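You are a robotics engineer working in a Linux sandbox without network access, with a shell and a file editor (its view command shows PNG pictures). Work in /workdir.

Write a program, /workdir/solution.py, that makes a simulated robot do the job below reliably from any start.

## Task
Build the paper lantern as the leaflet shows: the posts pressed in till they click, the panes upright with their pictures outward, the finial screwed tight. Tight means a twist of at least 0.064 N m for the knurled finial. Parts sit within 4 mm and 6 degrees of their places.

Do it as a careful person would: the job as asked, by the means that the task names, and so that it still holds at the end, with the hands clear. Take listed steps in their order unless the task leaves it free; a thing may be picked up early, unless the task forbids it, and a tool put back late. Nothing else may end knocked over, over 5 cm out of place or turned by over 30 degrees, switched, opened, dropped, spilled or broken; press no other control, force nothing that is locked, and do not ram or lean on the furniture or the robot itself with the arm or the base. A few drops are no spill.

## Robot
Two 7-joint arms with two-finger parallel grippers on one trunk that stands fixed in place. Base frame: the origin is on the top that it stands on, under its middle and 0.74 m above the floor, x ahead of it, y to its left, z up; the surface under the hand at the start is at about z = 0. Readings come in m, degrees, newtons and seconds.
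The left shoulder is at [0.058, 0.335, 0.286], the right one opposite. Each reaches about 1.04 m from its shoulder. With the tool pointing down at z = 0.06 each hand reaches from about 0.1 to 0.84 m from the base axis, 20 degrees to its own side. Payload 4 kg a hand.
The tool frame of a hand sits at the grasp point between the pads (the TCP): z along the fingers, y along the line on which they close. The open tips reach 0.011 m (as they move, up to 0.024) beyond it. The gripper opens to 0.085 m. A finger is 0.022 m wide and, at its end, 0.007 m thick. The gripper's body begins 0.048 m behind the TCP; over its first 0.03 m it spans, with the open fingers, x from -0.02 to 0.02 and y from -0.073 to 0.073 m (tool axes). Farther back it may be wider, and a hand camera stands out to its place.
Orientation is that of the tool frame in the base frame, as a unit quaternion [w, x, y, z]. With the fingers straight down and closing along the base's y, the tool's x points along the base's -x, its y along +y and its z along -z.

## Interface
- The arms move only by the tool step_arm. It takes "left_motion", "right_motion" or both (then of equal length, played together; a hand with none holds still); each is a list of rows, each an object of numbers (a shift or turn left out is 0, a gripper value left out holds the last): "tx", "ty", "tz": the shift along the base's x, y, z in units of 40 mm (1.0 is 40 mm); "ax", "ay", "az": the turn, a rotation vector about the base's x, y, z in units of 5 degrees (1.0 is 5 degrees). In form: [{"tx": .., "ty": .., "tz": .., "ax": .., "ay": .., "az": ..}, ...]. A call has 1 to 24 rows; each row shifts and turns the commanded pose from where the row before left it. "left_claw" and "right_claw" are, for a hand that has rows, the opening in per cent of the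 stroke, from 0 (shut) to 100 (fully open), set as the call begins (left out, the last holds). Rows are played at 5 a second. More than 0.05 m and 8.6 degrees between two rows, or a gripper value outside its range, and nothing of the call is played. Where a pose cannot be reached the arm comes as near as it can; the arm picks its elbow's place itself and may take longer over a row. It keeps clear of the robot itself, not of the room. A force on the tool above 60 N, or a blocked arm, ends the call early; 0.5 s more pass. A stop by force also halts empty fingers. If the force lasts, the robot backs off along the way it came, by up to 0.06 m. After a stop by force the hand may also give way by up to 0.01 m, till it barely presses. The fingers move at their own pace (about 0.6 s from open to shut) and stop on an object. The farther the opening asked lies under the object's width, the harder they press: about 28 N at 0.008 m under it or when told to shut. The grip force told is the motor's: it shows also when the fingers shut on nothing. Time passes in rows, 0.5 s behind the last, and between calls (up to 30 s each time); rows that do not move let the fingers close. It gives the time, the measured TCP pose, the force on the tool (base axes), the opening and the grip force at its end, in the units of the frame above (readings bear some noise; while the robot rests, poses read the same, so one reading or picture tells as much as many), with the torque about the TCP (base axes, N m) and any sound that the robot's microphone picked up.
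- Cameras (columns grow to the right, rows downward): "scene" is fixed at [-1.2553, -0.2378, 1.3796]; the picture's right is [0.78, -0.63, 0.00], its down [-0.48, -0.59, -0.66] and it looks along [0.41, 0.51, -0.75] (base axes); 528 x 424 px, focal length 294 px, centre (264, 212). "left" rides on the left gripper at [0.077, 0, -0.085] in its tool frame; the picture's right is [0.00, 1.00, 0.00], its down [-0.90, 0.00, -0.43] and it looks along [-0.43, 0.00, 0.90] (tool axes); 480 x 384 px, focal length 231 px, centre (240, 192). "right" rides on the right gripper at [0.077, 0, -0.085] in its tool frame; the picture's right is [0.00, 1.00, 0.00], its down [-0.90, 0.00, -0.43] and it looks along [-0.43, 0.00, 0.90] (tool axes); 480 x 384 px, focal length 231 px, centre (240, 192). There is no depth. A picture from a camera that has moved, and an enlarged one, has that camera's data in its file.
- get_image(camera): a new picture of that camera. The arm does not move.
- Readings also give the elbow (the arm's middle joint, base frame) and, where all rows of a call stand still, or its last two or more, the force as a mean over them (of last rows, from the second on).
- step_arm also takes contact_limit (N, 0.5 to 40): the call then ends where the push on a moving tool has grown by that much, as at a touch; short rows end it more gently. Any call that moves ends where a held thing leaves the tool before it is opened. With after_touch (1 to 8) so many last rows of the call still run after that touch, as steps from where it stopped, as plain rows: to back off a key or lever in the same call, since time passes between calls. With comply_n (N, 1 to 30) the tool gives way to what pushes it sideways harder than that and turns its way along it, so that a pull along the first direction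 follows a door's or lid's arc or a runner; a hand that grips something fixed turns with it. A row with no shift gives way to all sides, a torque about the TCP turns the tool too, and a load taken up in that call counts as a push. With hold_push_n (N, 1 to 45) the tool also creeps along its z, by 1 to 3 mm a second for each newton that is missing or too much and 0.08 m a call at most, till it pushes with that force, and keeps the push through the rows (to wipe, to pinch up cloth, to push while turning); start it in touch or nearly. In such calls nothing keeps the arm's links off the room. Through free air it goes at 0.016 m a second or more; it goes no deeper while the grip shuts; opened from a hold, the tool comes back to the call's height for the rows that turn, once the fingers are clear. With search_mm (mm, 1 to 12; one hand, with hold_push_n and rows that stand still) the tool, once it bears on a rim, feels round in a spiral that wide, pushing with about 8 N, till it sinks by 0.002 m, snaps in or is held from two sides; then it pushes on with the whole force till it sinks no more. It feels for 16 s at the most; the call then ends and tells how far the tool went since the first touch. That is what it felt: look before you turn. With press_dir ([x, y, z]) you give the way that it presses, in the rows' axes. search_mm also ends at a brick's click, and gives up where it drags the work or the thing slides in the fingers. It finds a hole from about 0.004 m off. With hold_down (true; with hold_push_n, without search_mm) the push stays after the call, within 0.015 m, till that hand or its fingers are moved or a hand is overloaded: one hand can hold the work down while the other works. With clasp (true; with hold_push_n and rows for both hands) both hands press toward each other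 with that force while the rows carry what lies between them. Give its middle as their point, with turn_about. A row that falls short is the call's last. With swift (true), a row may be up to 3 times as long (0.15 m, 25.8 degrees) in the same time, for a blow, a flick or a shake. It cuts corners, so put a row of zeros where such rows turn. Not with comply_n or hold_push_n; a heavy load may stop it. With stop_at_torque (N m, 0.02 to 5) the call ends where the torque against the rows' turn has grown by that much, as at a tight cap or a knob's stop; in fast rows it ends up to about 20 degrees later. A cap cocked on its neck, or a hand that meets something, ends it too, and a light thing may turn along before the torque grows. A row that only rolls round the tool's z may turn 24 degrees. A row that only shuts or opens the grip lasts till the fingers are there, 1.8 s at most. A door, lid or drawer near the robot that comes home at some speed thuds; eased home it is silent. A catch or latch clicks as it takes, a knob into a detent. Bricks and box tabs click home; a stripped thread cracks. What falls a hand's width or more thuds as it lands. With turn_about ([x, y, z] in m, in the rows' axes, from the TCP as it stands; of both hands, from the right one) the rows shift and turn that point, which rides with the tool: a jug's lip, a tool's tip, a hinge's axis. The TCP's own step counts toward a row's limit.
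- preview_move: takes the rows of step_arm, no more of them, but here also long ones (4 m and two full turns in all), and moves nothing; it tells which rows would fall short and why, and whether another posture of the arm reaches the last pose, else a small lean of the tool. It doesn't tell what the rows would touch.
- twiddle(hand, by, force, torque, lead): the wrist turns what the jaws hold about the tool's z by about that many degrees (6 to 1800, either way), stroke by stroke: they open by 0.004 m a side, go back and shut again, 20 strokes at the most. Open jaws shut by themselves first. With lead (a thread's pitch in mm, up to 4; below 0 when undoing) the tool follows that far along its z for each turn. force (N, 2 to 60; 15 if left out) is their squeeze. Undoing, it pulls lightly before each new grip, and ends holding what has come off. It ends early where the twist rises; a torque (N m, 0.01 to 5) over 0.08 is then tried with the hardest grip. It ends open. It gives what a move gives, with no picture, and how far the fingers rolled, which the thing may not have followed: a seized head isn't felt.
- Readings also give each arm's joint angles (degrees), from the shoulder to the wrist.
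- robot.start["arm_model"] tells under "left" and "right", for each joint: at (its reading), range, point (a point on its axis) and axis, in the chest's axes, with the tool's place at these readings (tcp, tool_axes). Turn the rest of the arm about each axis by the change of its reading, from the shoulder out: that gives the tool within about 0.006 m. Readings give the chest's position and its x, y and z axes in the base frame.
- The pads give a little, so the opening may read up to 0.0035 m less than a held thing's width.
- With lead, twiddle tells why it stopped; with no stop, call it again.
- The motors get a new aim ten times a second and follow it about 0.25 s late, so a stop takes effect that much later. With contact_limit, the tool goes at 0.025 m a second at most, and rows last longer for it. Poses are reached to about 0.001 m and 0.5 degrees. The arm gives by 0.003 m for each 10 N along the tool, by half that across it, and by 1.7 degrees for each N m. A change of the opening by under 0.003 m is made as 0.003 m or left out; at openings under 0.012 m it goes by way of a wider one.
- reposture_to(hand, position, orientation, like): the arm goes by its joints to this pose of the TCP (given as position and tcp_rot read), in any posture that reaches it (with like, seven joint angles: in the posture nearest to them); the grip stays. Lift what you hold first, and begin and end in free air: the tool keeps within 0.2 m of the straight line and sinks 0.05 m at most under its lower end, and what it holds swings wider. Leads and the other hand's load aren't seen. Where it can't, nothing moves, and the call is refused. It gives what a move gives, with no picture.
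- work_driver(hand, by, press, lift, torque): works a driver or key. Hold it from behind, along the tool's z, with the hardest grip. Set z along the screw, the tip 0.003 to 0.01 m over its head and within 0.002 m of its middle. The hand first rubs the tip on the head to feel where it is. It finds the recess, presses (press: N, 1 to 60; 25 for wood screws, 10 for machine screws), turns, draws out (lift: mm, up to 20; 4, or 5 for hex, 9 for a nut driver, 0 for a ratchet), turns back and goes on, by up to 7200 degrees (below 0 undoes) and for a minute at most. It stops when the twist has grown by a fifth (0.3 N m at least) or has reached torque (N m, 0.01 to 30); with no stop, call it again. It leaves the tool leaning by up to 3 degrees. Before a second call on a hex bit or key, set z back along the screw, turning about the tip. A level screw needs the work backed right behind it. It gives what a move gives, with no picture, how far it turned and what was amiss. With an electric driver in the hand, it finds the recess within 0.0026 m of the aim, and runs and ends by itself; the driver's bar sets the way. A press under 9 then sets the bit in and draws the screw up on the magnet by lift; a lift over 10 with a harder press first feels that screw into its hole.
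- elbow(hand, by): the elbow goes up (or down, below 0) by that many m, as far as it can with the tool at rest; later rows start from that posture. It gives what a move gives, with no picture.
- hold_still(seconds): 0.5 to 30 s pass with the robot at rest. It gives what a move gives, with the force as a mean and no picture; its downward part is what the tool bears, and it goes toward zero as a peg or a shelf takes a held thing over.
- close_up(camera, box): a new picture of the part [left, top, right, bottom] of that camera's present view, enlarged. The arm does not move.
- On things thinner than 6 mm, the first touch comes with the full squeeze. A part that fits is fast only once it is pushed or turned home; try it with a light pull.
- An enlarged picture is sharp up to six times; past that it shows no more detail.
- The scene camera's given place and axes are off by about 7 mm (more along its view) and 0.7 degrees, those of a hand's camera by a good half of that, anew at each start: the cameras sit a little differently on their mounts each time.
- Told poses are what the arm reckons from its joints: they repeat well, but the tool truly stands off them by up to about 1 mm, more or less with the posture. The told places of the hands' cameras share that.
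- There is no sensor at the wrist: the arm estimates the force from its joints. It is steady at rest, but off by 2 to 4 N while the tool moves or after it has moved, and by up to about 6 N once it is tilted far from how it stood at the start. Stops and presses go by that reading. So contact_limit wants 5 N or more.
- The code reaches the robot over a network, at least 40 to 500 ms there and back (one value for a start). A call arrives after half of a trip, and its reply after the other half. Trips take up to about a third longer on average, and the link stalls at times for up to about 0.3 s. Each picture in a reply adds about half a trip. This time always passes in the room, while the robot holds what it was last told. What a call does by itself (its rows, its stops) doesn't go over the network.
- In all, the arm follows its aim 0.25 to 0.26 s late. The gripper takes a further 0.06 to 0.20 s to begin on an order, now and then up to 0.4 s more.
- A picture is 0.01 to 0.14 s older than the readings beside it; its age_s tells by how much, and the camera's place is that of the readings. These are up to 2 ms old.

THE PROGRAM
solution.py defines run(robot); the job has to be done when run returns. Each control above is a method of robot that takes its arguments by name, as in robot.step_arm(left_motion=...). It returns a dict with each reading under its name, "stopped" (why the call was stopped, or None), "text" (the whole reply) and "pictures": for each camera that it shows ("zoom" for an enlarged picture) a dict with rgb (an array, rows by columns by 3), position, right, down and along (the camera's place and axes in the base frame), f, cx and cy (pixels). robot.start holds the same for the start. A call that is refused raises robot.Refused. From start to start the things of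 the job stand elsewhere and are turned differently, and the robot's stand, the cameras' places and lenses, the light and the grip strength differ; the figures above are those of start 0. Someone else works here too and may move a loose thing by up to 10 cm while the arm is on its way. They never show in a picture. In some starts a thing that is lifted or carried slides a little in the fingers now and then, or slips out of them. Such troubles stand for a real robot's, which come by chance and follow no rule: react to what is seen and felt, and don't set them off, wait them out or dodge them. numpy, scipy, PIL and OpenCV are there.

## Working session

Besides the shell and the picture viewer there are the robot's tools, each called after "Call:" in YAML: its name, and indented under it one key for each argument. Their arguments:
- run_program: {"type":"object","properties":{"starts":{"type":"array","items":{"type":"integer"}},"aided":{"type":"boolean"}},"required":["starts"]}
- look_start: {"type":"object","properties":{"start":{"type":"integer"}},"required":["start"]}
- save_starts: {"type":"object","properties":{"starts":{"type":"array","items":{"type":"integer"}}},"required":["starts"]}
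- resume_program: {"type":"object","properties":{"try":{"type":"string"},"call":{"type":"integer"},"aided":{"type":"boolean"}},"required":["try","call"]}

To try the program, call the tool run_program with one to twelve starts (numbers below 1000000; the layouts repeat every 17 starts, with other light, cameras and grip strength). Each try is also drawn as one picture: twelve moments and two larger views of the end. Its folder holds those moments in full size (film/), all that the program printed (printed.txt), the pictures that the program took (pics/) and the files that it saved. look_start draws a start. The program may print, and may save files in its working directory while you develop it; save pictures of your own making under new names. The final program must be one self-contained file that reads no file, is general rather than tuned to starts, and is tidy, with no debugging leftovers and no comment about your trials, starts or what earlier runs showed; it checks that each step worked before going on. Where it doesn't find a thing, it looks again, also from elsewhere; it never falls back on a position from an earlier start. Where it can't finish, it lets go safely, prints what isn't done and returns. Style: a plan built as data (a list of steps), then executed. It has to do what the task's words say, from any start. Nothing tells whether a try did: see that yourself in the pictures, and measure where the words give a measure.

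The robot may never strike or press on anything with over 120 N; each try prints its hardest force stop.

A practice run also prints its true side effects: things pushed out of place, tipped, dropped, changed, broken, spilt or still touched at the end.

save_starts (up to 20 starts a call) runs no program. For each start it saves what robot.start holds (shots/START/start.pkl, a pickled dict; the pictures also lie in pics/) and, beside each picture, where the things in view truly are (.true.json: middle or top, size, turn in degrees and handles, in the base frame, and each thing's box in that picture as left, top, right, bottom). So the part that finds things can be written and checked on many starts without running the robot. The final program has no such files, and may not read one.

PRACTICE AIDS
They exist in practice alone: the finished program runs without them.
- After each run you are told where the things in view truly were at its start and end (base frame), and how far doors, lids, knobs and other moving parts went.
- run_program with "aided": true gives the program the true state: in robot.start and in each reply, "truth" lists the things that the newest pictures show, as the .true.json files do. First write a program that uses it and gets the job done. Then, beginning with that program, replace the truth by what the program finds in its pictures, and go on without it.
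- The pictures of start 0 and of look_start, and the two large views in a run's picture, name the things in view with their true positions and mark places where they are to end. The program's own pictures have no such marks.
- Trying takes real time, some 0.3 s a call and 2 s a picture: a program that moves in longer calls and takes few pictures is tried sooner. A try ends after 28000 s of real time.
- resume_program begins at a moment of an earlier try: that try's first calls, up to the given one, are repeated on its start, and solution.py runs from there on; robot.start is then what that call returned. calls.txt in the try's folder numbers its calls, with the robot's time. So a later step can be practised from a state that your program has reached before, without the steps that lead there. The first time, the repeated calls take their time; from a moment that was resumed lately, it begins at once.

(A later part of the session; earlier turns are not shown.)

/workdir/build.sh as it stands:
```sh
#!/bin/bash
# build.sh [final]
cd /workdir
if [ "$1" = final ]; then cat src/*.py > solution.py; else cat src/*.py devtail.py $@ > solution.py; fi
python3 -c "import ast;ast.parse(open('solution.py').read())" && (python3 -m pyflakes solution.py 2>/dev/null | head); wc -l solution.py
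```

Call:
resume_program:
  try: "081_start374"
  call: 553
  aided: true

```text
start 374: the program ran to its end; ended at 876 s after 105 calls; force stops 0; side effects: none; picture: runs/083_start374/film.png
truly, at the start (base frame, m): battery tea light middle [0.337, 0.007, 0.019], turned 74.0 degrees; star pane middle [0.427, 0.345, 0.058], turned -157.0 degrees; tree pane middle [0.291, 0.368, 0.058], turned -157.0 degrees; moon pane middle [0.398, 0.413, 0.058], turned -157.0 degrees; house pane middle [0.323, 0.294, 0.058], turned -157.0 degrees; lantern roof middle [0.211, -0.069, 0.029], turned -117.0 degrees; grooved post middle [0.075, 0.158, 0.069], turned -120.0 degrees; grooved post middle [0.127, 0.128, 0.069], turned -120.0 degrees; grooved post middle [0.045, 0.106, 0.069], turned -120.0 degrees; grooved post middle [0.097, 0.076, 0.069], turned -120.0 degrees; knurled finial middle [0.209, -0.229, 0.012], turned 171.0 degrees; leaflet middle [0.483, -0.088, 0.133], turned -135.0 degrees; lantern base middle [0.283, 0.141, 0.013], turned -135.0 degrees; pane rack middle [0.359, 0.356, 0.011], turned -157.0 degrees; post rack middle [0.086, 0.117, 0.011], turned -120.0 degrees
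truly, at the end (base frame, m): star pane middle [0.251, 0.173, 0.078], turned -135.0 degrees; tree pane middle [0.251, 0.11, 0.078], turned -45.0 degrees; moon pane middle [0.315, 0.173, 0.078], turned 135.0 degrees; house pane middle [0.315, 0.11, 0.078], turned 45.0 degrees; lantern roof middle [0.211, -0.069, 0.029], turned -117.0 degrees; grooved post middle [0.22, 0.141, 0.073], turned -134.0 degrees; grooved post middle [0.283, 0.078, 0.073], turned -135.0 degrees; grooved post middle [0.283, 0.205, 0.073], turned -135.0 degrees; grooved post middle [0.347, 0.142, 0.073], turned -135.0 degrees; knurled finial middle [0.41, 0.049, 0.016], turned 108.0 degrees; pane rack middle [0.358, 0.358, 0.011], turned -156.0 degrees; lantern base middle [0.283, 0.142, 0.013], turned -135.0 degrees; post rack middle [0.086, 0.117, 0.011], turned -120.0 degrees
sliding in the tree pane: the left hand does not get to where it should
```

```bash
cd /workdir && grep -B9 -A4 "does not get to where" runs/083_start374/log.txt | cut -c1-200; grep -A2 "claw': 88.2" runs/083_start374/log.txt | cut -c1-170; ./build.sh final; cp solution.py my/final_084.py; diff <(cat my/src_069/*.py) solution.py
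```

```text
   home_in [-0.4 -0.8  0.3] -> [ 0.4 -0.2 -0.2] ang 0.30
   fit011 t812 tree pane 0.90 (419.9 29.0 236.9|y-89.5 t32.8) | tree [0.1,0.8,-0.1,0.1,0.1,0.4] cpu0.0
      #64 t814.2 step r n4 {'right_claw': 0.0} P[420.2, -25.2, 320.7] F[0.1, -1.3, 2.2] w2.5/20 J6,14,-18,98,-30,59,-9 
      #65 t815.9 step l n4 {'left_claw': 100.0} P[420.2, 11.5, 290.7] F[-2.5, 0.5, -1.8] w85.3/0 J-34,39,-79,108,2,35,57 
      #66 t817.5 step l n5  P[420.0, 60.5, 340.2] F[-2.5, 1.5, -0.9] w85.3/0 J-46,38,-87,104,0,47,59 
      #68 t820.5 step l n11  P[399.7, 280.9, 372.5] F[-1.1, 1.0, -3.1] w85.3/0 J-129,19,-143,113,11,54,2 
      #69 t823.4 step l n11  P[380.3, 501.2, 404.5] F[0.0, -1.5, -1.4] w85.3/0 J-152,-2,-123,89,3,81,-25 
      #70 t825.3 step l n6  P[370.8, 603.8, 420.0] F[-1.1, -1.1, -1.7] w85.3/0 J-176,-31,-91,70,-32,104,-13 
      #71 t826.1 step l n2  P[371.6, 604.5, 420.1] F[-0.5, -1.3, -1.4] w85.3/0 J-176,-31,-91,70,-32,104,-13 
   TROUBLE t826 the left hand does not get to where it should
      #73 t829.2 step r n11  P[336.5, 42.2, 295.8] F[1.5, -1.1, 2.7] w2.5/20 J26,29,-29,76,-2,82,16 
      #74 t832.0 step r n11  P[251.9, 109.3, 270.4] F[0.9, 0.3, 2.5] w2.5/20 J42,31,-41,80,20,77,52 
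   fit012 t832 base 0.84 (282.5 141.8 1.2|y-45.0 t0.3) post 0.72  post 0.77  post 0.77  post 0.58  | base[-0.9,1.0,0,0,0,-0.6] cpu0.1
      #76 t834.0 step r n5 {'contact_limit': 8.0} P[251.3, 110.1, 249.0] F[1.4, 0.3, 2.6] w2.5/21 J42,32,-41,82,21,74,51 
      #41 t786.1 step l n4 {'left_claw': 88.2} P[371.1, 366.2, 37.3] F[-2.7, 0.2, 14.4] w78.8/17 J-25,37,-18,122,8,33,-40 
      #43 t787.9 step l n5  P[369.7, 366.6, 61.5] F[-2.1, -0.1, -1.4] w78.8/16 J-27,33,-19,121,6,37,-38 
  > present left t788
2821 solution.py
384,385c384,386
<         holds = [(0, 52.25 + along, 0) for along in (0, -14, 14, -28, 28)]
<         passing = grasps_of(79.2, holds, (0, 180), (-90, 90), clasp=75 * MM, plunge=5 * MM)
---
>         # By its edges it is taken with the hand at a slant, so that the pads' corners get low.
>         holds, leans = [(0, 52.25 + up, -2.5) for up in (0, -14, 14, -28, 28)], (-102, -78, 78, 102)
>         passing = grasps_of(79.2, holds, (0, 180), leans, clasp=75 * MM, plunge=6 * MM)
401c402,403
< # a pane's x away from its picture.
---
> # a pane's x away from its picture. The star is at the front, over the mark, the tree on the
> # right, the house at the back and the moon on the left.
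404,405c406,407
< PANE_PLACES = {side: turn(z=angle) @ shift(-45 * MM, 0, 26 * MM)
<                for side, angle in (("front", 0), ("right", 90), ("back", 180), ("left", -90))}
---
> PANE_PLACES = {picture: turn(z=angle) @ shift(-45 * MM, 0, 26 * MM)
>                for picture, angle in (("star", 0), ("tree", 90), ("house", 180), ("moon", -90))}
430c432,435
<     return Part("roof", solids, 90, (0,), grasps_of(32, [(0, 41, 7.5), (0, 41, 4)], SQUARE))
---
>     grasps = grasps_of(32, [(0, 41, 7.5), (0, 41, 4)], SQUARE)
>     by_the_skirt = [dataclasses.replace(grasp, pose=turn(z=angle) @ grasp.pose) for angle in SQUARE
>                     for grasp in grasps_of(7, [(58.3, 0, -3)], (0, 180), (180,), plunge=9 * MM)]
>     return Part("roof", solids, 90, (0,), grasps, by_the_skirt)
768c773
<     def __init__(self, views, part, centre, radius, others, allowed):
---
>     def __init__(self, views, part, centre, radius, others, odds):
779,780c784
<         free &= allowed(ground[:, :, 0])[..., None]
<         self.volumes = self.carve(views, grid, free, others)
---
>         self.volumes = self.carve(views, grid, free * odds(part, ground), others)
1682,1685c1686,1694
<     def open_ground(self, points):
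<         """Which points lie on the table, and not under the leaflet."""
<         on_table = ~self.terrain.beyond[self.terrain.cells(points)]
<         return on_table & (self.leaflet.distance(points + MM * UP) > 0)
---
>     def odds(self, part, points):
>         """How likely a part is at some points: less on clutter, not at all under the leaflet.
> 
>         Beyond the table's edge only a pane counts, which may lie across it.
>         """
>         cells, overhang = self.terrain.cells(points), 0.06 * isinstance(part, Pane)
>         on_table = self.terrain.spread(~self.terrain.beyond)[cells] <= overhang
>         in_the_open = self.leaflet.distance(points + MM * UP) > 0
>         return on_table * in_the_open * np.where(self.terrain.clutter[cells], 0.4, 1.0)
1690c1699
<         stray = Stray(views, part, centre, radius, others, self.open_ground)
---
>         stray = Stray(views, part, centre, radius, others, self.odds)
1693a1703
>             part.pose = raised(part.pose, max(-part.extent[:, 2].min(), 0.0))
1723c1733
<             support = 0.0 if thing.passing else self.settle(thing, views)
---
>             support = 0.0 if isinstance(thing, (Post, Pane)) else self.settle(thing, views)
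2093c2103
<             hand.feel(hand.aim @ shift(z=grasp.plunge), step=2 * MM, force=5.0)
---
>             self.feel_in(hand, part, grasp)
2110a2121,2130
>     def feel_in(self, hand, part, grasp):
>         """Feels the way deeper. Beside a pane that lies flat, both tips bear on the ground."""
>         flat = isinstance(part, Pane) and abs(part.world[2, 0]) > 0.999 and part.middle[2] < 0.03
>         if flat:
>             jaws = hand.aim[:3, 1]
>             hand.move(moved(hand.aim, spin=np.degrees(np.cross(jaws, jaws * [1, 1, 0]))), step=MM)
>         hand.feel(hand.aim @ shift(z=grasp.plunge), step=2 * MM, force=5.0)
>         if flat:
>             hand.press(9)
> 
2219c2239,2241
<         least = min(room(dots, others).min(), 0.0) - 2.5 * MM
---
>         least = min(room(dots, things).min(), 0.0) - 2.5 * MM
>         leeway = self.terrain.spread(self.terrain.height > 0)
>         least_height = min(self.terrain.distance(dots).min(), 0.0) - 2.5 * MM
2223c2245,2246
<             low = min(thing.distance(flat + 0.01 * UP).min() for thing in things)
---
>             low = min(leeway[self.terrain.cells(flat)].min(),
>                       *(thing.distance(flat + 0.01 * UP).min() for thing in things))
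2232c2255,2256
<                 if room(dots + offset, others).min() < least or (part.middle + offset)[0] < 0.12:
---
>                 if (room(dots + offset, things).min() < least or (part.middle + offset)[0] < 0.12
>                         or self.terrain.distance(dots + offset).min() < least_height):
2338,2339c2362,2363
<         """The base and the posts that stand in it."""
<         return [self.base] + [post for post in self.posts if post.carrier is self.base]
---
>         """The base, and the posts and the roof that it bears."""
>         return [self.base] + [p for p in (*self.posts, self.roof) if p.carrier is self.base]
2348,2352c2372,2382
<         """Finds the lantern after it has been moved."""
<         before = self.base.pose
<         self.locate(self.base)
<         alike = [self.base.pose @ turn(z=angle) for angle in SQUARE]
<         self.base.pose = min(alike, key=lambda pose: gap(before, pose)[1])
---
>         """Finds the lantern after it has been moved; under its roof it is told by that."""
>         base, before, bare = self.base, self.base.pose, (self.base.solids, self.base.paint)
>         if self.roof.carrier is base:
>             base.solids = [*base.solids, placed(self.roof.solids[0], self.roof.pose)]
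>             base.paint = self.roof.paint
>         try:
>             self.locate(base)
>         finally:
>             base.solids, base.paint = bare
>         alike = [base.pose @ turn(z=angle) for angle in SQUARE]
>         base.pose = min(alike, key=lambda pose: gap(before, pose)[1])
2411,2412c2441,2442
<         for _ in range(4):
<             self.must_travel(hand, above(high))
---
>         self.must_travel(hand, above(high))
>         for _ in range(2):
2419a2450
>             self.must_travel(hand, above(high))
2491,2492c2522,2523
<         slant = corner @ turn(x=-4) @ inverse(corner)
<         for aside in (0.0, -1.5, 1.5):
---
>         slant = corner @ turn(x=-6) @ inverse(corner)
>         for aside in (0.0, -2.0, 2.0):
2495c2526
<                            for y, z in ((-2.2, 110), (-2.2, 101.5), (0.8, 101.5), (0.6, 95))]
---
>                            for y, z in ((-3, 110), (-3, 99), (0.8, 99), (0.6, 93))]
2497c2528
<             if not self.lower(hand, *way, raised(aim, 85 * MM), step=2 * MM, force=7.0):
---
>             if not self.lower(hand, *way, raised(aim, 83 * MM), step=2 * MM, force=7.0):
2565,2566c2596,2598
<         if verdict is None:
<             self.find_lantern()
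---
>         if verdict is None and not part.presumed:
>             with contextlib.suppress(Trouble):
>                 self.find_lantern()
2611c2643
<             means, if_loose = [self.stand_aside], [self.drag_clear]
---
>             means, if_loose = [self.stand_aside, self.hand_round], [self.drag_clear]
2686,2687c2718,2724
<     def fit_pane(self, picture, side):
<         self.put_in_place(self.panes[picture], PANE_PLACES[side], PANE_ENTRY, self.seat_pane)
---
>     def fit_pane(self, picture, partner=None):
>         """Slides a pane in. If no hand got at it, its partner in the leaflet's step goes first."""
>         pane = self.panes[picture]
>         hemmed_in = pane.pose is None and self.used[self.drag_clear, pane]
>         if hemmed_in and partner and self.panes[partner].carrier is not self.base:
>             self.fit_pane(partner)
>         self.put_in_place(pane, PANE_PLACES[picture], PANE_ENTRY, self.seat_pane)
2691,2693d2727
<         # From above, the lantern is now to be told by its roof.
<         self.base.solids.append(placed(self.roof.solids[0], self.roof.pose))
<         self.base.paint = self.roof.paint
2753,2756c2787,2790
<     ("sliding in the house pane", Job.fit_pane, "house", "back"),
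<     ("sliding in the moon pane", Job.fit_pane, "moon", "left"),
<     ("sliding in the tree pane", Job.fit_pane, "tree", "right"),
<     ("sliding in the star pane", Job.fit_pane, "star", "front"),
---
>     ("sliding in the house pane", Job.fit_pane, "house", "moon"),
>     ("sliding in the moon pane", Job.fit_pane, "moon"),
>     ("sliding in the tree pane", Job.fit_pane, "tree", "star"),
>     ("sliding in the star pane", Job.fit_pane, "star"),
```

Call:
run_program:
  starts: [1072,1073,1074,1075,1076,1077,1078,1079,1080,1081,1082,1083]
  aided: false

```text
start 1072: the program ran to its end; ended at 1052 s after 590 calls; force stops 0; side effects: none; picture: runs/084_start1072/film.png
truly, at the start (base frame, m): battery tea light middle [0.242, -0.278, 0.019], turned 176.0 degrees; star pane middle [0.268, 0.406, 0.058], turned -90.0 degrees; tree pane middle [0.194, 0.29, 0.058], turned -90.0 degrees; moon pane middle [0.194, 0.406, 0.058], turned -90.0 degrees; house pane middle [0.274, 0.29, 0.058], turned -90.0 degrees; lantern roof middle [0.378, -0.084, 0.029], turned -174.0 degrees; grooved post middle [0.211, -0.047, 0.069], turned -126.0 degrees; grooved post middle [0.259, -0.082, 0.069], turned -126.0 degrees; grooved post middle [0.176, -0.096, 0.069], turned -126.0 degrees; grooved post middle [0.224, -0.131, 0.069], turned -126.0 degrees; knurled finial middle [0.437, 0.181, 0.012], turned 46.0 degrees; folded pink t-shirt middle [0.539, 0.435, 0.031], turned 91.0 degrees; folded pink t-shirt middle [0.54, 0.443, 0.01], turned 89.0 degrees; post rack middle [0.218, -0.089, 0.011], turned -126.0 degrees; lantern base middle [0.3, 0.1, 0.013], turned -90.0 degrees; leaflet middle [0.604, 0.08, 0.133], turned -90.0 degrees
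truly, at the end (base frame, m): battery tea light middle [0.3, 0.1, 0.039], turned 176.0 degrees; star pane middle [0.254, 0.099, 0.078], turned -90.0 degrees; tree pane middle [0.3, 0.055, 0.078], turned 0.0 degrees; moon pane middle [0.299, 0.145, 0.078], turned -180.0 degrees; house pane middle [0.344, 0.099, 0.078], turned 90.0 degrees; lantern roof middle [0.3, 0.1, 0.153], turned -179.0 degrees; grooved post middle [0.345, 0.145, 0.073], turned -90.0 degrees; grooved post middle [0.345, 0.055, 0.073], turned -90.0 degrees; grooved post middle [0.255, 0.055, 0.073], turned -90.0 degrees; grooved post middle [0.255, 0.145, 0.073], turned -90.0 degrees; knurled finial middle [0.3, 0.1, 0.188], turned -44.0 degrees; teal pen cap middle [0.501, -0.574, 0.036], turned 90.0 degrees; leaflet middle [0.296, -0.785, 0.133], turned 90.0 degrees; folded pink t-shirt middle [0.539, 0.435, 0.031], turned 91.0 degrees; peg board middle [0.53, -0.6, 0.012], turned 90.0 degrees; brass ring middle [0.56, -0.574, 0.016], turned 90.0 degrees
The lantern is built.

start 1073: the program ran to its end; ended at 995 s after 557 calls; force stops 0; side effects: none; picture: runs/084_start1073/film.png
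truly, at the start (base frame, m): battery tea light middle [0.421, -0.313, 0.019], turned 31.0 degrees; star pane middle [0.301, 0.34, 0.058], turned -75.0 degrees; tree pane middle [0.26, 0.208, 0.058], turned -75.0 degrees; moon pane middle [0.23, 0.32, 0.058], turned -75.0 degrees; house pane middle [0.337, 0.229, 0.058], turned -75.0 degrees; lantern roof middle [0.405, -0.2, 0.029], turned -90.0 degrees; grooved post middle [0.196, -0.26, 0.069], turned -67.0 degrees; grooved post middle [0.251, -0.236, 0.069], turned -67.0 degrees; grooved post middle [0.22, -0.315, 0.069], turned -67.0 degrees; grooved post middle [0.275, -0.291, 0.069], turned -67.0 degrees; knurled finial middle [0.43, 0.017, 0.012], turned 55.0 degrees; leaflet middle [0.604, -0.02, 0.133], turned -90.0 degrees; post rack middle [0.236, -0.275, 0.011], turned -67.0 degrees; lantern base middle [0.3, 0.0, 0.013], turned -90.0 degrees; folded pink t-shirt middle [0.539, 0.335, 0.031], turned 91.0 degrees; pane rack middle [0.281, 0.274, 0.011], turned -75.0 degrees
truly, at the end (base frame, m): battery tea light middle [0.3, 0.0, 0.039], turned 30.0 degrees; star pane middle [0.255, -0.001, 0.078], turned -90.0 degrees; tree pane middle [0.3, -0.045, 0.078], turned 0.0 degrees; moon pane middle [0.3, 0.044, 0.078], turned -180.0 degrees; house pane middle [0.344, -0.001, 0.078], turned 90.0 degrees; lantern roof middle [0.299, 0.0, 0.153], turned -90.0 degrees; grooved post middle [0.345, 0.045, 0.073], turned -90.0 degrees; grooved post middle [0.255, 0.045, 0.073], turned -90.0 degrees; grooved post middle [0.345, -0.045, 0.073], turned -90.0 degrees; grooved post middle [0.255, -0.045, 0.073], turned -89.0 degrees; knurled finial middle [0.299, 0.0, 0.188], turned -101.0 degrees; teal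 pen cap middle [0.501, -0.674, 0.036], turned 90.0 degrees; pink t-shirt middle [0.528, 0.684, 0.03], its own corners (two of the hem, then the upper outer ends) [[0.563, 0.672, 0.002], [0.554, 0.614, 0.002], [0.573, 0.651, 0.023], [0.494, 0.683, 0.002]], the middle of its top edge [0.496, 0.62, 0.002], 21% lying open
The lantern is built.

start 1074: the program ran to its end; ended at 1186 s after 712 calls; force stops 0; side effects: none; picture: runs/084_start1074/film.png
truly, at the start (base frame, m): battery tea light middle [0.123, 0.056, 0.019], turned -147.0 degrees; star pane middle [0.365, 0.336, 0.058], turned -94.0 degrees; tree pane middle [0.284, 0.225, 0.058], turned -94.0 degrees; moon pane middle [0.291, 0.341, 0.058], turned -94.0 degrees; house pane middle [0.364, 0.22, 0.058], turned -94.0 degrees; lantern roof middle [0.366, -0.213, 0.029], turned -105.0 degrees; grooved post middle [0.177, -0.227, 0.069], turned -103.0 degrees; grooved post middle [0.235, -0.241, 0.069], turned -103.0 degrees; grooved post middle [0.163, -0.286, 0.069], turned -103.0 degrees; grooved post middle [0.222, -0.299, 0.069], turned -103.0 degrees; knurled finial middle [0.407, -0.074, 0.012], turned -117.0 degrees; leaflet middle [0.604, -0.02, 0.133], turned -90.0 degrees; pane rack middle [0.324, 0.28, 0.011], turned -94.0 degrees; folded pink t-shirt middle [0.539, 0.335, 0.031], turned 91.0 degrees; folded pink t-shirt middle [0.54, 0.344, 0.01], turned 89.0 degrees; lantern base middle [0.3, 0.0, 0.013], turned -90.0 degrees
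truly, at the end (base frame, m): battery tea light middle [0.3, 0.001, 0.039], turned 120.0 degrees; star pane middle [0.256, -0.001, 0.078], turned -90.0 degrees; tree pane middle [0.301, -0.046, 0.078], turned 0.0 degrees; moon pane middle [0.301, 0.044, 0.078], turned -180.0 degrees; house pane middle [0.345, -0.001, 0.078], turned 90.0 degrees; lantern roof middle [0.3, 0.0, 0.153], turned -90.0 degrees; grooved post middle [0.255, 0.045, 0.073], turned -89.0 degrees; grooved post middle [0.255, -0.045, 0.073], turned -89.0 degrees; grooved post middle [0.345, -0.045, 0.073], turned 90.0 degrees; grooved post middle [0.345, 0.045, 0.073], turned -89.0 degrees; knurled finial middle [0.3, 0.0, 0.188], turned -47.0 degrees; teal pen cap middle [0.501, -0.674, 0.036], turned 90.0 degrees; pink t-shirt middle [0.528, 0.684, 0.03], its own corners (two of the hem, then the upper outer ends) [[0.563, 0.672, 0.002], [0.554, 0.614, 0.002], [0.573, 0.651, 0.023], [0.494, 0.683, 0.002]], the middle of its top edge [0.496, 0.62, 0.002], 21% lying open
standing the finial up: the finial has left the fingers
pressing in post 2: the post has left the fingers
pressing in post 2: the post is not seen in its place
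The lantern is built.

start 1075: the program ran to its end; ended at 1015 s after 537 calls; force stops 0; side effects: none; picture: runs/084_start1075/film.png
truly, at the start (base frame, m): battery tea light middle [0.424, -0.031, 0.019], turned 100.0 degrees; star pane middle [0.246, 0.296, 0.058], turned -85.0 degrees; tree pane middle [0.182, 0.174, 0.058], turned -85.0 degrees; house pane middle [0.262, 0.181, 0.058], turned -85.0 degrees; lantern roof middle [0.414, -0.256, 0.029], turned -87.0 degrees; grooved post middle [0.239, -0.281, 0.069], turned -83.0 degrees; grooved post middle [0.299, -0.274, 0.069], turned -83.0 degrees; grooved post middle [0.246, -0.34, 0.069], turned -83.0 degrees; grooved post middle [0.306, -0.333, 0.069], turned -83.0 degrees; leaflet middle [0.604, -0.02, 0.133], turned -90.0 degrees; teal pen cap middle [0.501, -0.674, 0.036], turned 90.0 degrees; brass ring middle [0.56, -0.674, 0.016], turned 90.0 degrees; peg board middle [0.53, -0.7, 0.012], turned 90.0 degrees; post rack middle [0.272, -0.307, 0.011], turned -83.0 degrees; lantern base middle [0.3, 0.0, 0.013], turned -90.0 degrees; folded pink t-shirt middle [0.539, 0.335, 0.031], turned 91.0 degrees
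truly, at the end (base frame, m): battery tea light middle [0.301, 0.0, 0.039], turned 99.0 degrees; star pane middle [0.255, 0.0, 0.078], turned -90.0 degrees; tree pane middle [0.3, -0.045, 0.078], turned 0.0 degrees; moon pane middle [0.301, 0.045, 0.078], turned -180.0 degrees; house pane middle [0.345, -0.001, 0.078], turned 90.0 degrees; lantern roof middle [0.3, 0.0, 0.153], turned -89.0 degrees; grooved post middle [0.345, -0.045, 0.073], turned -90.0 degrees; grooved post middle [0.345, 0.045, 0.073], turned -90.0 degrees; grooved post middle [0.255, 0.045, 0.073], turned -90.0 degrees; grooved post middle [0.255, -0.045, 0.073], turned -90.0 degrees; teal pen cap middle [0.501, -0.674, 0.036], turned 90.0 degrees; pink t-shirt middle [0.528, 0.684, 0.03], its own corners (two of the hem, then the upper outer ends) [[0.563, 0.672, 0.002], [0.554, 0.614, 0.002], [0.573, 0.651, 0.023], [0.494, 0.683, 0.002]], the middle of its top edge [0.496, 0.62, 0.002], 21% lying open
The lantern is built.

start 1076: the program ran to its end; ended at 1123 s after 572 calls; force stops 0; side effects: none; picture: runs/084_start1076/film.png
truly, at the start (base frame, m): battery tea light middle [0.253, -0.354, 0.019], turned -79.0 degrees; star pane middle [0.281, 0.302, 0.058], turned -101.0 degrees; tree pane middle [0.186, 0.202, 0.058], turned -101.0 degrees; house pane middle [0.264, 0.187, 0.058], turned -101.0 degrees; lantern roof middle [0.417, -0.19, 0.029], turned 179.0 degrees; grooved post middle [0.301, -0.228, 0.069], turned -122.0 degrees; grooved post middle [0.219, -0.247, 0.069], turned -122.0 degrees; grooved post middle [0.269, -0.279, 0.069], turned -122.0 degrees; leaflet middle [0.593, -0.025, 0.133], turned -90.0 degrees; lantern base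 middle [0.3, 0.0, 0.013], turned -90.0 degrees; teal pen cap middle [0.501, -0.674, 0.036], turned 90.0 degrees; brass ring middle [0.56, -0.674, 0.016], turned 90.0 degrees; post rack middle [0.26, -0.237, 0.011], turned -122.0 degrees; folded pink t-shirt middle [0.539, 0.335, 0.031], turned 91.0 degrees; peg board middle [0.53, -0.7, 0.012], turned 90.0 degrees; folded pink t-shirt middle [0.54, 0.344, 0.01], turned 89.0 degrees
truly, at the end (base frame, m): battery tea light middle [0.301, 0.001, 0.039], turned -50.0 degrees; star pane middle [0.255, 0.0, 0.078], turned -90.0 degrees; tree pane middle [0.299, -0.044, 0.078], turned 0.0 degrees; moon pane middle [0.301, 0.046, 0.078], turned 180.0 degrees; house pane middle [0.344, 0.0, 0.078], turned 90.0 degrees; lantern roof middle [0.3, 0.001, 0.153], turned 180.0 degrees; grooved post middle [0.255, 0.046, 0.073], turned -90.0 degrees; grooved post middle [0.254, -0.044, 0.073], turned -91.0 degrees; grooved post middle [0.345, 0.045, 0.073], turned -90.0 degrees; grooved post middle [0.344, -0.045, 0.073], turned -91.0 degrees; teal pen cap middle [0.501, -0.674, 0.036], turned 90.0 degrees; pink t-shirt middle [0.528, 0.684, 0.03], its own corners (two of the hem, then the upper outer ends) [[0.563, 0.672, 0.002], [0.554, 0.614, 0.002], [0.573, 0.651, 0.023], [0.494, 0.683, 0.002]], the middle of its top edge [0.496, 0.62, 0.002], 21% lying open
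The lantern is built.

start 1077: the program ran to its end; ended at 1019 s after 559 calls; force stops 0; side effects: none; picture: runs/084_start1077/film.png
truly, at the start (base frame, m): battery tea light middle [0.181, -0.292, 0.019], turned 179.0 degrees; star pane middle [0.287, 0.358, 0.058], turned -98.0 degrees; tree pane middle [0.198, 0.253, 0.058], turned -98.0 degrees; moon pane middle [0.214, 0.368, 0.058], turned -98.0 degrees; house pane middle [0.277, 0.243, 0.058], turned -98.0 degrees; lantern roof middle [0.35, -0.175, 0.029], turned -80.0 degrees; grooved post middle [0.059, -0.129, 0.069], turned -73.0 degrees; grooved post middle [0.117, -0.111, 0.069], turned -73.0 degrees; grooved post middle [0.077, -0.186, 0.069], turned -73.0 degrees; knurled finial middle [0.366, 0.077, 0.012], turned -53.0 degrees; folded pink t-shirt middle [0.489, 0.385, 0.031], turned 91.0 degrees; folded pink t-shirt middle [0.49, 0.394, 0.01], turned 89.0 degrees; leaflet middle [0.554, 0.03, 0.133], turned -90.0 degrees; pane rack middle [0.243, 0.306, 0.011], turned -98.0 degrees; lantern base middle [0.25, 0.05, 0.013], turned -90.0 degrees; post rack middle [0.097, -0.148, 0.011], turned -73.0 degrees
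truly, at the end (base frame, m): battery tea light middle [0.25, 0.05, 0.039], turned 178.0 degrees; star pane middle [0.206, 0.05, 0.078], turned -90.0 degrees; tree pane middle [0.25, 0.005, 0.078], turned 0.0 degrees; moon pane middle [0.25, 0.095, 0.078], turned 180.0 degrees; house pane middle [0.295, 0.05, 0.078], turned 90.0 degrees; lantern roof middle [0.25, 0.05, 0.153], turned -89.0 degrees; grooved post middle [0.295, 0.005, 0.073], turned -90.0 degrees; grooved post middle [0.205, 0.095, 0.073], turned -90.0 degrees; grooved post middle [0.295, 0.095, 0.073], turned -90.0 degrees; grooved post middle [0.205, 0.005, 0.073], turned -90.0 degrees; knurled finial middle [0.25, 0.05, 0.188], turned 152.0 degrees; teal pen cap middle [0.451, -0.624, 0.036], turned 90.0 degrees; brass ring middle [0.51, -0.624, 0.016], turned 90.0 degrees; peg board middle [0.48, -0.65, 0.012], turned 90.0 degrees; pink t-shirt middle [0.478, 0.734, 0.03], its own corners (two of the hem, then the upper outer ends) [[0.513, 0.722, 0.002], [0.504, 0.664, 0.002], [0.522, 0.701, 0.023], [0.444, 0.733, 0.002]], the middle of its top edge [0.446, 0.67, 0.002], 21% lying open; folded pink t-shirt middle [0.489, 0.385, 0.031], turned 91.0 degrees
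The lantern is built.

start 1078: the program ran to its end; ended at 1216 s after 611 calls; force stops 0; side effects: none; picture: runs/084_start1078/film.png
truly, at the start (base frame, m): battery tea light middle [0.38, -0.123, 0.019], turned 150.0 degrees; star pane middle [0.278, 0.317, 0.058], turned -58.0 degrees; tree pane middle [0.276, 0.179, 0.058], turned -58.0 degrees; house pane middle [0.344, 0.221, 0.058], turned -58.0 degrees; lantern roof middle [0.424, -0.25, 0.029], turned -83.0 degrees; grooved post middle [0.253, -0.238, 0.069], turned -107.0 degrees; grooved post middle [0.31, -0.256, 0.069], turned -107.0 degrees; grooved post middle [0.235, -0.295, 0.069], turned -107.0 degrees; grooved post middle [0.292, -0.313, 0.069], turned -107.0 degrees; leaflet middle [0.604, -0.02, 0.133], turned -90.0 degrees; folded pink t-shirt middle [0.539, 0.335, 0.031], turned 91.0 degrees; pane rack middle [0.277, 0.248, 0.011], turned -58.0 degrees; lantern base middle [0.3, 0.0, 0.013], turned -90.0 degrees; folded pink t-shirt middle [0.54, 0.344, 0.01], turned 89.0 degrees; post rack middle [0.272, -0.275, 0.011], turned -107.0 degrees
truly, at the end (base frame, m): battery tea light middle [0.3, 0.0, 0.039], turned -179.0 degrees; star pane middle [0.255, 0.0, 0.078], turned -90.0 degrees; tree pane middle [0.301, -0.044, 0.078], turned 0.0 degrees; moon pane middle [0.3, 0.046, 0.078], turned -180.0 degrees; house pane middle [0.344, 0.0, 0.078], turned 90.0 degrees; lantern roof middle [0.299, 0.0, 0.153], turned -89.0 degrees; grooved post middle [0.255, -0.045, 0.073], turned -90.0 degrees; grooved post middle [0.345, -0.045, 0.073], turned -88.0 degrees; grooved post middle [0.255, 0.045, 0.073], turned -1.0 degrees; grooved post middle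 [0.345, 0.045, 0.073], turned -90.0 degrees; knurled finial middle [0.299, 0.0, 0.188], turned 108.0 degrees; teal pen cap middle [0.501, -0.674, 0.036], turned 90.0 degrees
standing the finial up: the finial has left the fingers
The lantern is built.

start 1079: the program ran to its end; ended at 1169 s after 632 calls; force stops 0; side effects: none; picture: runs/084_start1079/film.png
truly, at the start (base frame, m): battery tea light middle [0.323, -0.302, 0.019], turned -164.0 degrees; star pane middle [0.355, 0.394, 0.058], turned -108.0 degrees; tree pane middle [0.249, 0.306, 0.058], turned -108.0 degrees; moon pane middle [0.284, 0.417, 0.058], turned -108.0 degrees; house pane middle [0.325, 0.282, 0.058], turned -108.0 degrees; lantern roof middle [0.422, -0.115, 0.029], turned -88.0 degrees; grooved post middle [0.249, -0.11, 0.069], turned -83.0 degrees; grooved post middle [0.309, -0.103, 0.069], turned -83.0 degrees; grooved post middle [0.256, -0.17, 0.069], turned -83.0 degrees; grooved post middle [0.315, -0.163, 0.069], turned -83.0 degrees; knurled finial middle [0.32, -0.016, 0.012], turned 34.0 degrees; post rack middle [0.282, -0.137, 0.011], turned -83.0 degrees; leaflet middle [0.604, 0.08, 0.133], turned -90.0 degrees; lantern base middle [0.3, 0.1, 0.013], turned -90.0 degrees; pane rack middle [0.302, 0.35, 0.011], turned -108.0 degrees; folded pink t-shirt middle [0.539, 0.435, 0.031], turned 91.0 degrees
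truly, at the end (base frame, m): battery tea light middle [0.299, 0.101, 0.039], turned -166.0 degrees; star pane middle [0.254, 0.103, 0.078], turned -92.0 degrees; tree pane middle [0.299, 0.056, 0.078], turned -2.0 degrees; moon pane middle [0.302, 0.146, 0.078], turned 178.0 degrees; house pane middle [0.344, 0.098, 0.078], turned 88.0 degrees; lantern roof middle [0.3, 0.101, 0.153], turned -91.0 degrees; grooved post middle [0.253, 0.058, 0.073], turned -92.0 degrees; grooved post middle [0.256, 0.148, 0.073], turned -92.0 degrees; grooved post middle [0.346, 0.144, 0.073], turned -93.0 degrees; grooved post middle [0.343, 0.054, 0.073], turned -92.0 degrees; knurled finial middle [0.3, 0.101, 0.188], turned 162.0 degrees; teal pen cap middle [0.501, -0.574, 0.036], turned 90.0 degrees; leaflet middle [0.296, -0.785, 0.133], turned 90.0 degrees; folded pink t-shirt middle [0.539, 0.435, 0.031], turned 91.0 degrees; peg board middle [0.53, -0.6, 0.012], turned 90.0 degrees; brass ring middle [0.56, -0.574, 0.016], turned 90.0 degrees
sliding in the moon pane: the moon pane has left the fingers
putting on the roof: the roof has left the fingers
putting on the roof: the roof has left the fingers
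The lantern is built.

start 1080: the program ran to its end; ended at 963 s after 526 calls; force stops 0; side effects: none; picture: runs/084_start1080/film.png
truly, at the start (base frame, m): battery tea light middle [0.423, -0.183, 0.019], turned 80.0 degrees; star pane middle [0.204, 0.207, 0.058], turned -64.0 degrees; tree pane middle [0.189, 0.07, 0.058], turned -64.0 degrees; moon pane middle [0.137, 0.174, 0.058], turned -64.0 degrees; house pane middle [0.26, 0.105, 0.058], turned -64.0 degrees; lantern roof middle [0.413, -0.332, 0.029], turned -170.0 degrees; grooved post middle [0.201, -0.294, 0.069], turned -63.0 degrees; grooved post middle [0.254, -0.267, 0.069], turned -63.0 degrees; grooved post middle [0.228, -0.347, 0.069], turned -63.0 degrees; grooved post middle [0.281, -0.32, 0.069], turned -63.0 degrees; knurled finial middle [0.253, -0.437, 0.012], turned -125.0 degrees; teal pen cap middle [0.501, -0.774, 0.036], turned 90.0 degrees; brass ring middle [0.56, -0.774, 0.016], turned 90.0 degrees; lantern base middle [0.3, -0.1, 0.013], turned -90.0 degrees; leaflet middle [0.604, -0.12, 0.133], turned -90.0 degrees; peg board middle [0.53, -0.8, 0.012], turned 90.0 degrees
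truly, at the end (base frame, m): battery tea light middle [0.3, -0.101, 0.039], turned 50.0 degrees; star pane middle [0.255, -0.1, 0.078], turned -90.0 degrees; tree pane middle [0.301, -0.145, 0.078], turned 0.0 degrees; moon pane middle [0.3, -0.055, 0.078], turned 180.0 degrees; house pane middle [0.345, -0.101, 0.078], turned 90.0 degrees; lantern roof middle [0.301, -0.101, 0.153], turned -179.0 degrees; grooved post middle [0.255, -0.145, 0.073], turned -90.0 degrees; grooved post middle [0.345, -0.145, 0.073], turned -90.0 degrees; grooved post middle [0.255, -0.055, 0.073], turned -89.0 degrees; grooved post middle [0.345, -0.055, 0.073], turned -89.0 degrees; knurled finial middle [0.301, -0.101, 0.188], turned -53.0 degrees; pink t-shirt middle [0.529, 0.583, 0.03], its own corners (two of the hem, then the upper outer ends) [[0.564, 0.572, 0.002], [0.554, 0.514, 0.002], [0.573, 0.551, 0.023], [0.494, 0.583, 0.002]], the middle of its top edge [0.496, 0.52, 0.002], 21% lying open; teal pen cap middle [0.501, -0.774, 0.036], turned 90.0 degrees
The lantern is built.

start 1081: the program ran to its end; ended at 1019 s after 557 calls; force stops 0; side effects: none; picture: runs/084_start1081/film.png
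truly, at the start (base frame, m): battery tea light middle [0.446, -0.02, 0.019], turned 62.0 degrees; star pane middle [0.246, 0.321, 0.058], turned -74.0 degrees; tree pane middle [0.207, 0.189, 0.058], turned -74.0 degrees; house pane middle [0.284, 0.212, 0.058], turned -74.0 degrees; lantern roof middle [0.419, -0.251, 0.029], turned -89.0 degrees; grooved post middle [0.252, -0.141, 0.069], turned -110.0 degrees; grooved post middle [0.308, -0.161, 0.069], turned -110.0 degrees; grooved post middle [0.288, -0.218, 0.069], turned -110.0 degrees; leaflet middle [0.604, -0.02, 0.133], turned -90.0 degrees; folded pink t-shirt middle [0.539, 0.335, 0.031], turned 91.0 degrees; post rack middle [0.27, -0.179, 0.011], turned -110.0 degrees; folded pink t-shirt middle [0.54, 0.343, 0.01], turned 89.0 degrees; lantern base middle [0.3, 0.0, 0.013], turned -90.0 degrees; pane rack middle [0.227, 0.255, 0.011], turned -74.0 degrees
truly, at the end (base frame, m): battery tea light middle [0.3, 0.0, 0.039], turned 62.0 degrees; star pane middle [0.255, 0.0, 0.078], turned -90.0 degrees; tree pane middle [0.3, -0.045, 0.078], turned 0.0 degrees; moon pane middle [0.301, 0.046, 0.078], turned 180.0 degrees; house pane middle [0.345, 0.0, 0.078], turned 90.0 degrees; lantern roof middle [0.3, 0.0, 0.153], turned -89.0 degrees; grooved post middle [0.255, 0.045, 0.073], turned -90.0 degrees; grooved post middle [0.255, -0.045, 0.073], turned -90.0 degrees; grooved post middle [0.345, 0.045, 0.073], turned -90.0 degrees; grooved post middle [0.345, -0.045, 0.073], turned -90.0 degrees; knurled finial middle [0.3, 0.0, 0.188], turned 96.0 degrees; teal pen cap middle [0.501, -0.674, 0.036], turned 90.0 degrees
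The lantern is built.

start 1082: the program ran to its end; ended at 1058 s after 538 calls; force stops 0; side effects: none; picture: runs/084_start1082/film.png
truly, at the start (base frame, m): battery tea light middle [0.195, 0.117, 0.019], turned -164.0 degrees; star pane middle [0.27, 0.354, 0.058], turned -67.0 degrees; tree pane middle [0.247, 0.219, 0.058], turned -67.0 degrees; moon pane middle [0.202, 0.326, 0.058], turned -67.0 degrees; house pane middle [0.321, 0.25, 0.058], turned -67.0 degrees; lantern roof middle [0.411, -0.245, 0.029], turned -162.0 degrees; grooved post middle [0.162, -0.122, 0.069], turned -78.0 degrees; grooved post middle [0.221, -0.11, 0.069], turned -78.0 degrees; knurled finial middle [0.436, 0.02, 0.012], turned -177.0 degrees; folded pink t-shirt middle [0.539, 0.335, 0.031], turned 91.0 degrees; leaflet middle [0.604, -0.02, 0.133], turned -90.0 degrees; folded pink t-shirt middle [0.54, 0.343, 0.01], turned 89.0 degrees; lantern base middle [0.3, 0.0, 0.013], turned -90.0 degrees; pane rack middle [0.259, 0.287, 0.011], turned -67.0 degrees; post rack middle [0.198, -0.145, 0.011], turned -78.0 degrees
truly, at the end (base frame, m): battery tea light middle [0.301, 0.001, 0.039], turned -168.0 degrees; star pane middle [0.256, -0.001, 0.078], turned -90.0 degrees; tree pane middle [0.301, -0.045, 0.078], turned 0.0 degrees; moon pane middle [0.301, 0.045, 0.078], turned 180.0 degrees; house pane middle [0.344, 0.0, 0.078], turned 90.0 degrees; lantern roof middle [0.3, 0.0, 0.153], turned -179.0 degrees; grooved post middle [0.255, -0.045, 0.073], turned -90.0 degrees; grooved post middle [0.345, -0.045, 0.073], turned -90.0 degrees; grooved post middle [0.255, 0.045, 0.073], turned -90.0 degrees; grooved post middle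 [0.345, 0.045, 0.073], turned -90.0 degrees; knurled finial middle [0.3, 0.0, 0.188], turned 36.0 degrees; teal pen cap middle [0.501, -0.674, 0.036], turned 90.0 degrees; pink t-shirt middle [0.529, 0.683, 0.03], its own corners (two of the hem, then the upper outer ends) [[0.564, 0.672, 0.002], [0.554, 0.614, 0.002], [0.573, 0.651, 0.023], [0.494, 0.683, 0.002]], the middle of its top edge [0.496, 0.62, 0.002], 21% lying open
The lantern is built.

start 1083: the program ran to its end; ended at 1159 s after 545 calls; force stops 0; side effects: none; picture: runs/084_start1083/film.png
truly, at the start (base frame, m): star pane middle [0.326, 0.373, 0.058], turned -94.0 degrees; tree pane middle [0.244, 0.262, 0.058], turned -94.0 degrees; moon pane middle [0.251, 0.378, 0.058], turned -94.0 degrees; house pane middle [0.324, 0.256, 0.058], turned -94.0 degrees; lantern roof middle [0.402, -0.109, 0.029], turned -88.0 degrees; grooved post middle [0.123, -0.08, 0.069], turned -62.0 degrees; grooved post middle [0.176, -0.052, 0.069], turned -62.0 degrees; grooved post middle [0.151, -0.133, 0.069], turned -62.0 degrees; grooved post middle [0.204, -0.105, 0.069], turned -62.0 degrees; knurled finial middle [0.459, 0.114, 0.012], turned -163.0 degrees; folded pink t-shirt middle [0.539, 0.435, 0.031], turned 91.0 degrees; folded pink t-shirt middle [0.54, 0.443, 0.01], turned 89.0 degrees; lantern base middle [0.3, 0.1, 0.013], turned -90.0 degrees; leaflet middle [0.604, 0.08, 0.133], turned -90.0 degrees; post rack middle [0.163, -0.093, 0.011], turned -62.0 degrees; pane rack middle [0.285, 0.317, 0.011], turned -94.0 degrees
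truly, at the end (base frame, m): battery tea light middle [0.3, 0.101, 0.039], turned 66.0 degrees; star pane middle [0.255, 0.1, 0.078], turned -90.0 degrees; tree pane middle [0.299, 0.055, 0.078], turned -1.0 degrees; moon pane middle [0.3, 0.145, 0.078], turned -180.0 degrees; house pane middle [0.344, 0.099, 0.078], turned 90.0 degrees; lantern roof middle [0.3, 0.1, 0.153], turned -89.0 degrees; grooved post middle [0.255, 0.145, 0.073], turned -90.0 degrees; grooved post middle [0.345, 0.145, 0.073], turned -90.0 degrees; grooved post middle [0.345, 0.055, 0.073], turned -90.0 degrees; grooved post middle [0.255, 0.055, 0.073], turned -90.0 degrees; knurled finial middle [0.3, 0.1, 0.188], turned 32.0 degrees; teal pen cap middle [0.501, -0.574, 0.036], turned 90.0 degrees; leaflet middle [0.296, -0.785, 0.133], turned 90.0 degrees; peg board middle [0.53, -0.6, 0.012], turned 90.0 degrees; folded pink t-shirt middle [0.539, 0.435, 0.031], turned 91.0 degrees; brass ring middle [0.56, -0.574, 0.016], turned 90.0 degrees
The lantern is built.
```

```bash
cd /workdir && cat o_end.py | head -20; python3 o_end.py 084; for s in $(seq 1072 1083); do echo -n "$s twiddles: $(grep -c twiddle runs/084_start$s/calls.txt); "; done; echo; ls runs/084_start1075; tail -3 runs/084_start1075/calls.txt; cmp solution.py my/final_084.py && echo same
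```

```text
import sys,glob,os
from PIL import Image, ImageDraw
run=sys.argv[1]
ds=sorted(glob.glob(f'runs/{run}_start*'))
W,H=300,240
sheet=Image.new('RGB',(W*6,H*((len(ds)+2)//3)))
for i,d in enumerate(ds):
    ps=sorted(glob.glob(d+'/pics/*.png'),key=lambda p:int(os.path.basename(p).split('_')[0]))[-2:]
    for j,p in enumerate(ps):
        im=Image.open(p).convert('RGB').resize((W,H))
        ImageDraw.Draw(im).text((4,4),d.split('start')[1],fill=(255,255,0))
        sheet.paste(im,((i%3*2+j)*W,i//3*H))
    L=[l.split() for l in open(d+'/calls.txt') if l[0].isdigit()]
    print(d,[round(float(b[1])-float(a[1])) for a,b in zip(L,L[1:]) if b[3]=='twiddle'])
sheet.save(f'my/end_{run}.png')
runs/084_start1072 [22, 32, 31, 31, 31, 39, 11]
runs/084_start1073 [24, 32, 33, 32, 32, 39, 11]
runs/084_start1074 [23, 31, 31, 31, 31, 39, 11]
runs/084_start1075 [24, 32, 32, 32, 32, 24, 24, 11]
runs/084_start1076 [23, 31, 31, 31, 31, 39, 11]
runs/084_start1077 [23, 31, 31, 31, 31, 31, 15, 12]
runs/084_start1078 [25, 32, 33, 32, 32, 42, 11, 11]
runs/084_start1079 [23, 31, 31, 31, 31, 38, 11]
runs/084_start1080 [32, 32, 32, 22, 41, 22, 20, 11]
runs/084_start1081 [32, 32, 32, 32, 32, 30, 11, 11]
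runs/084_start1082 [22, 31, 31, 31, 31, 41, 11, 11]
runs/084_start1083 [23, 31, 31, 31, 32, 38, 12]
1072 twiddles: 7; 1073 twiddles: 7; 1074 twiddles: 7; 1075 twiddles: 8; 1076 twiddles: 7; 1077 twiddles: 8; 1078 twiddles: 8; 1079 twiddles: 7; 1080 twiddles: 8; 1081 twiddles: 8; 1082 twiddles: 8; 1083 twiddles: 7; 
calls.txt
film
film.png
pics
printed.txt
solution.py
535 1004.5 s preview_move
536 1008.1 s step_arm
537 1014.6 s reposture_to
same
```

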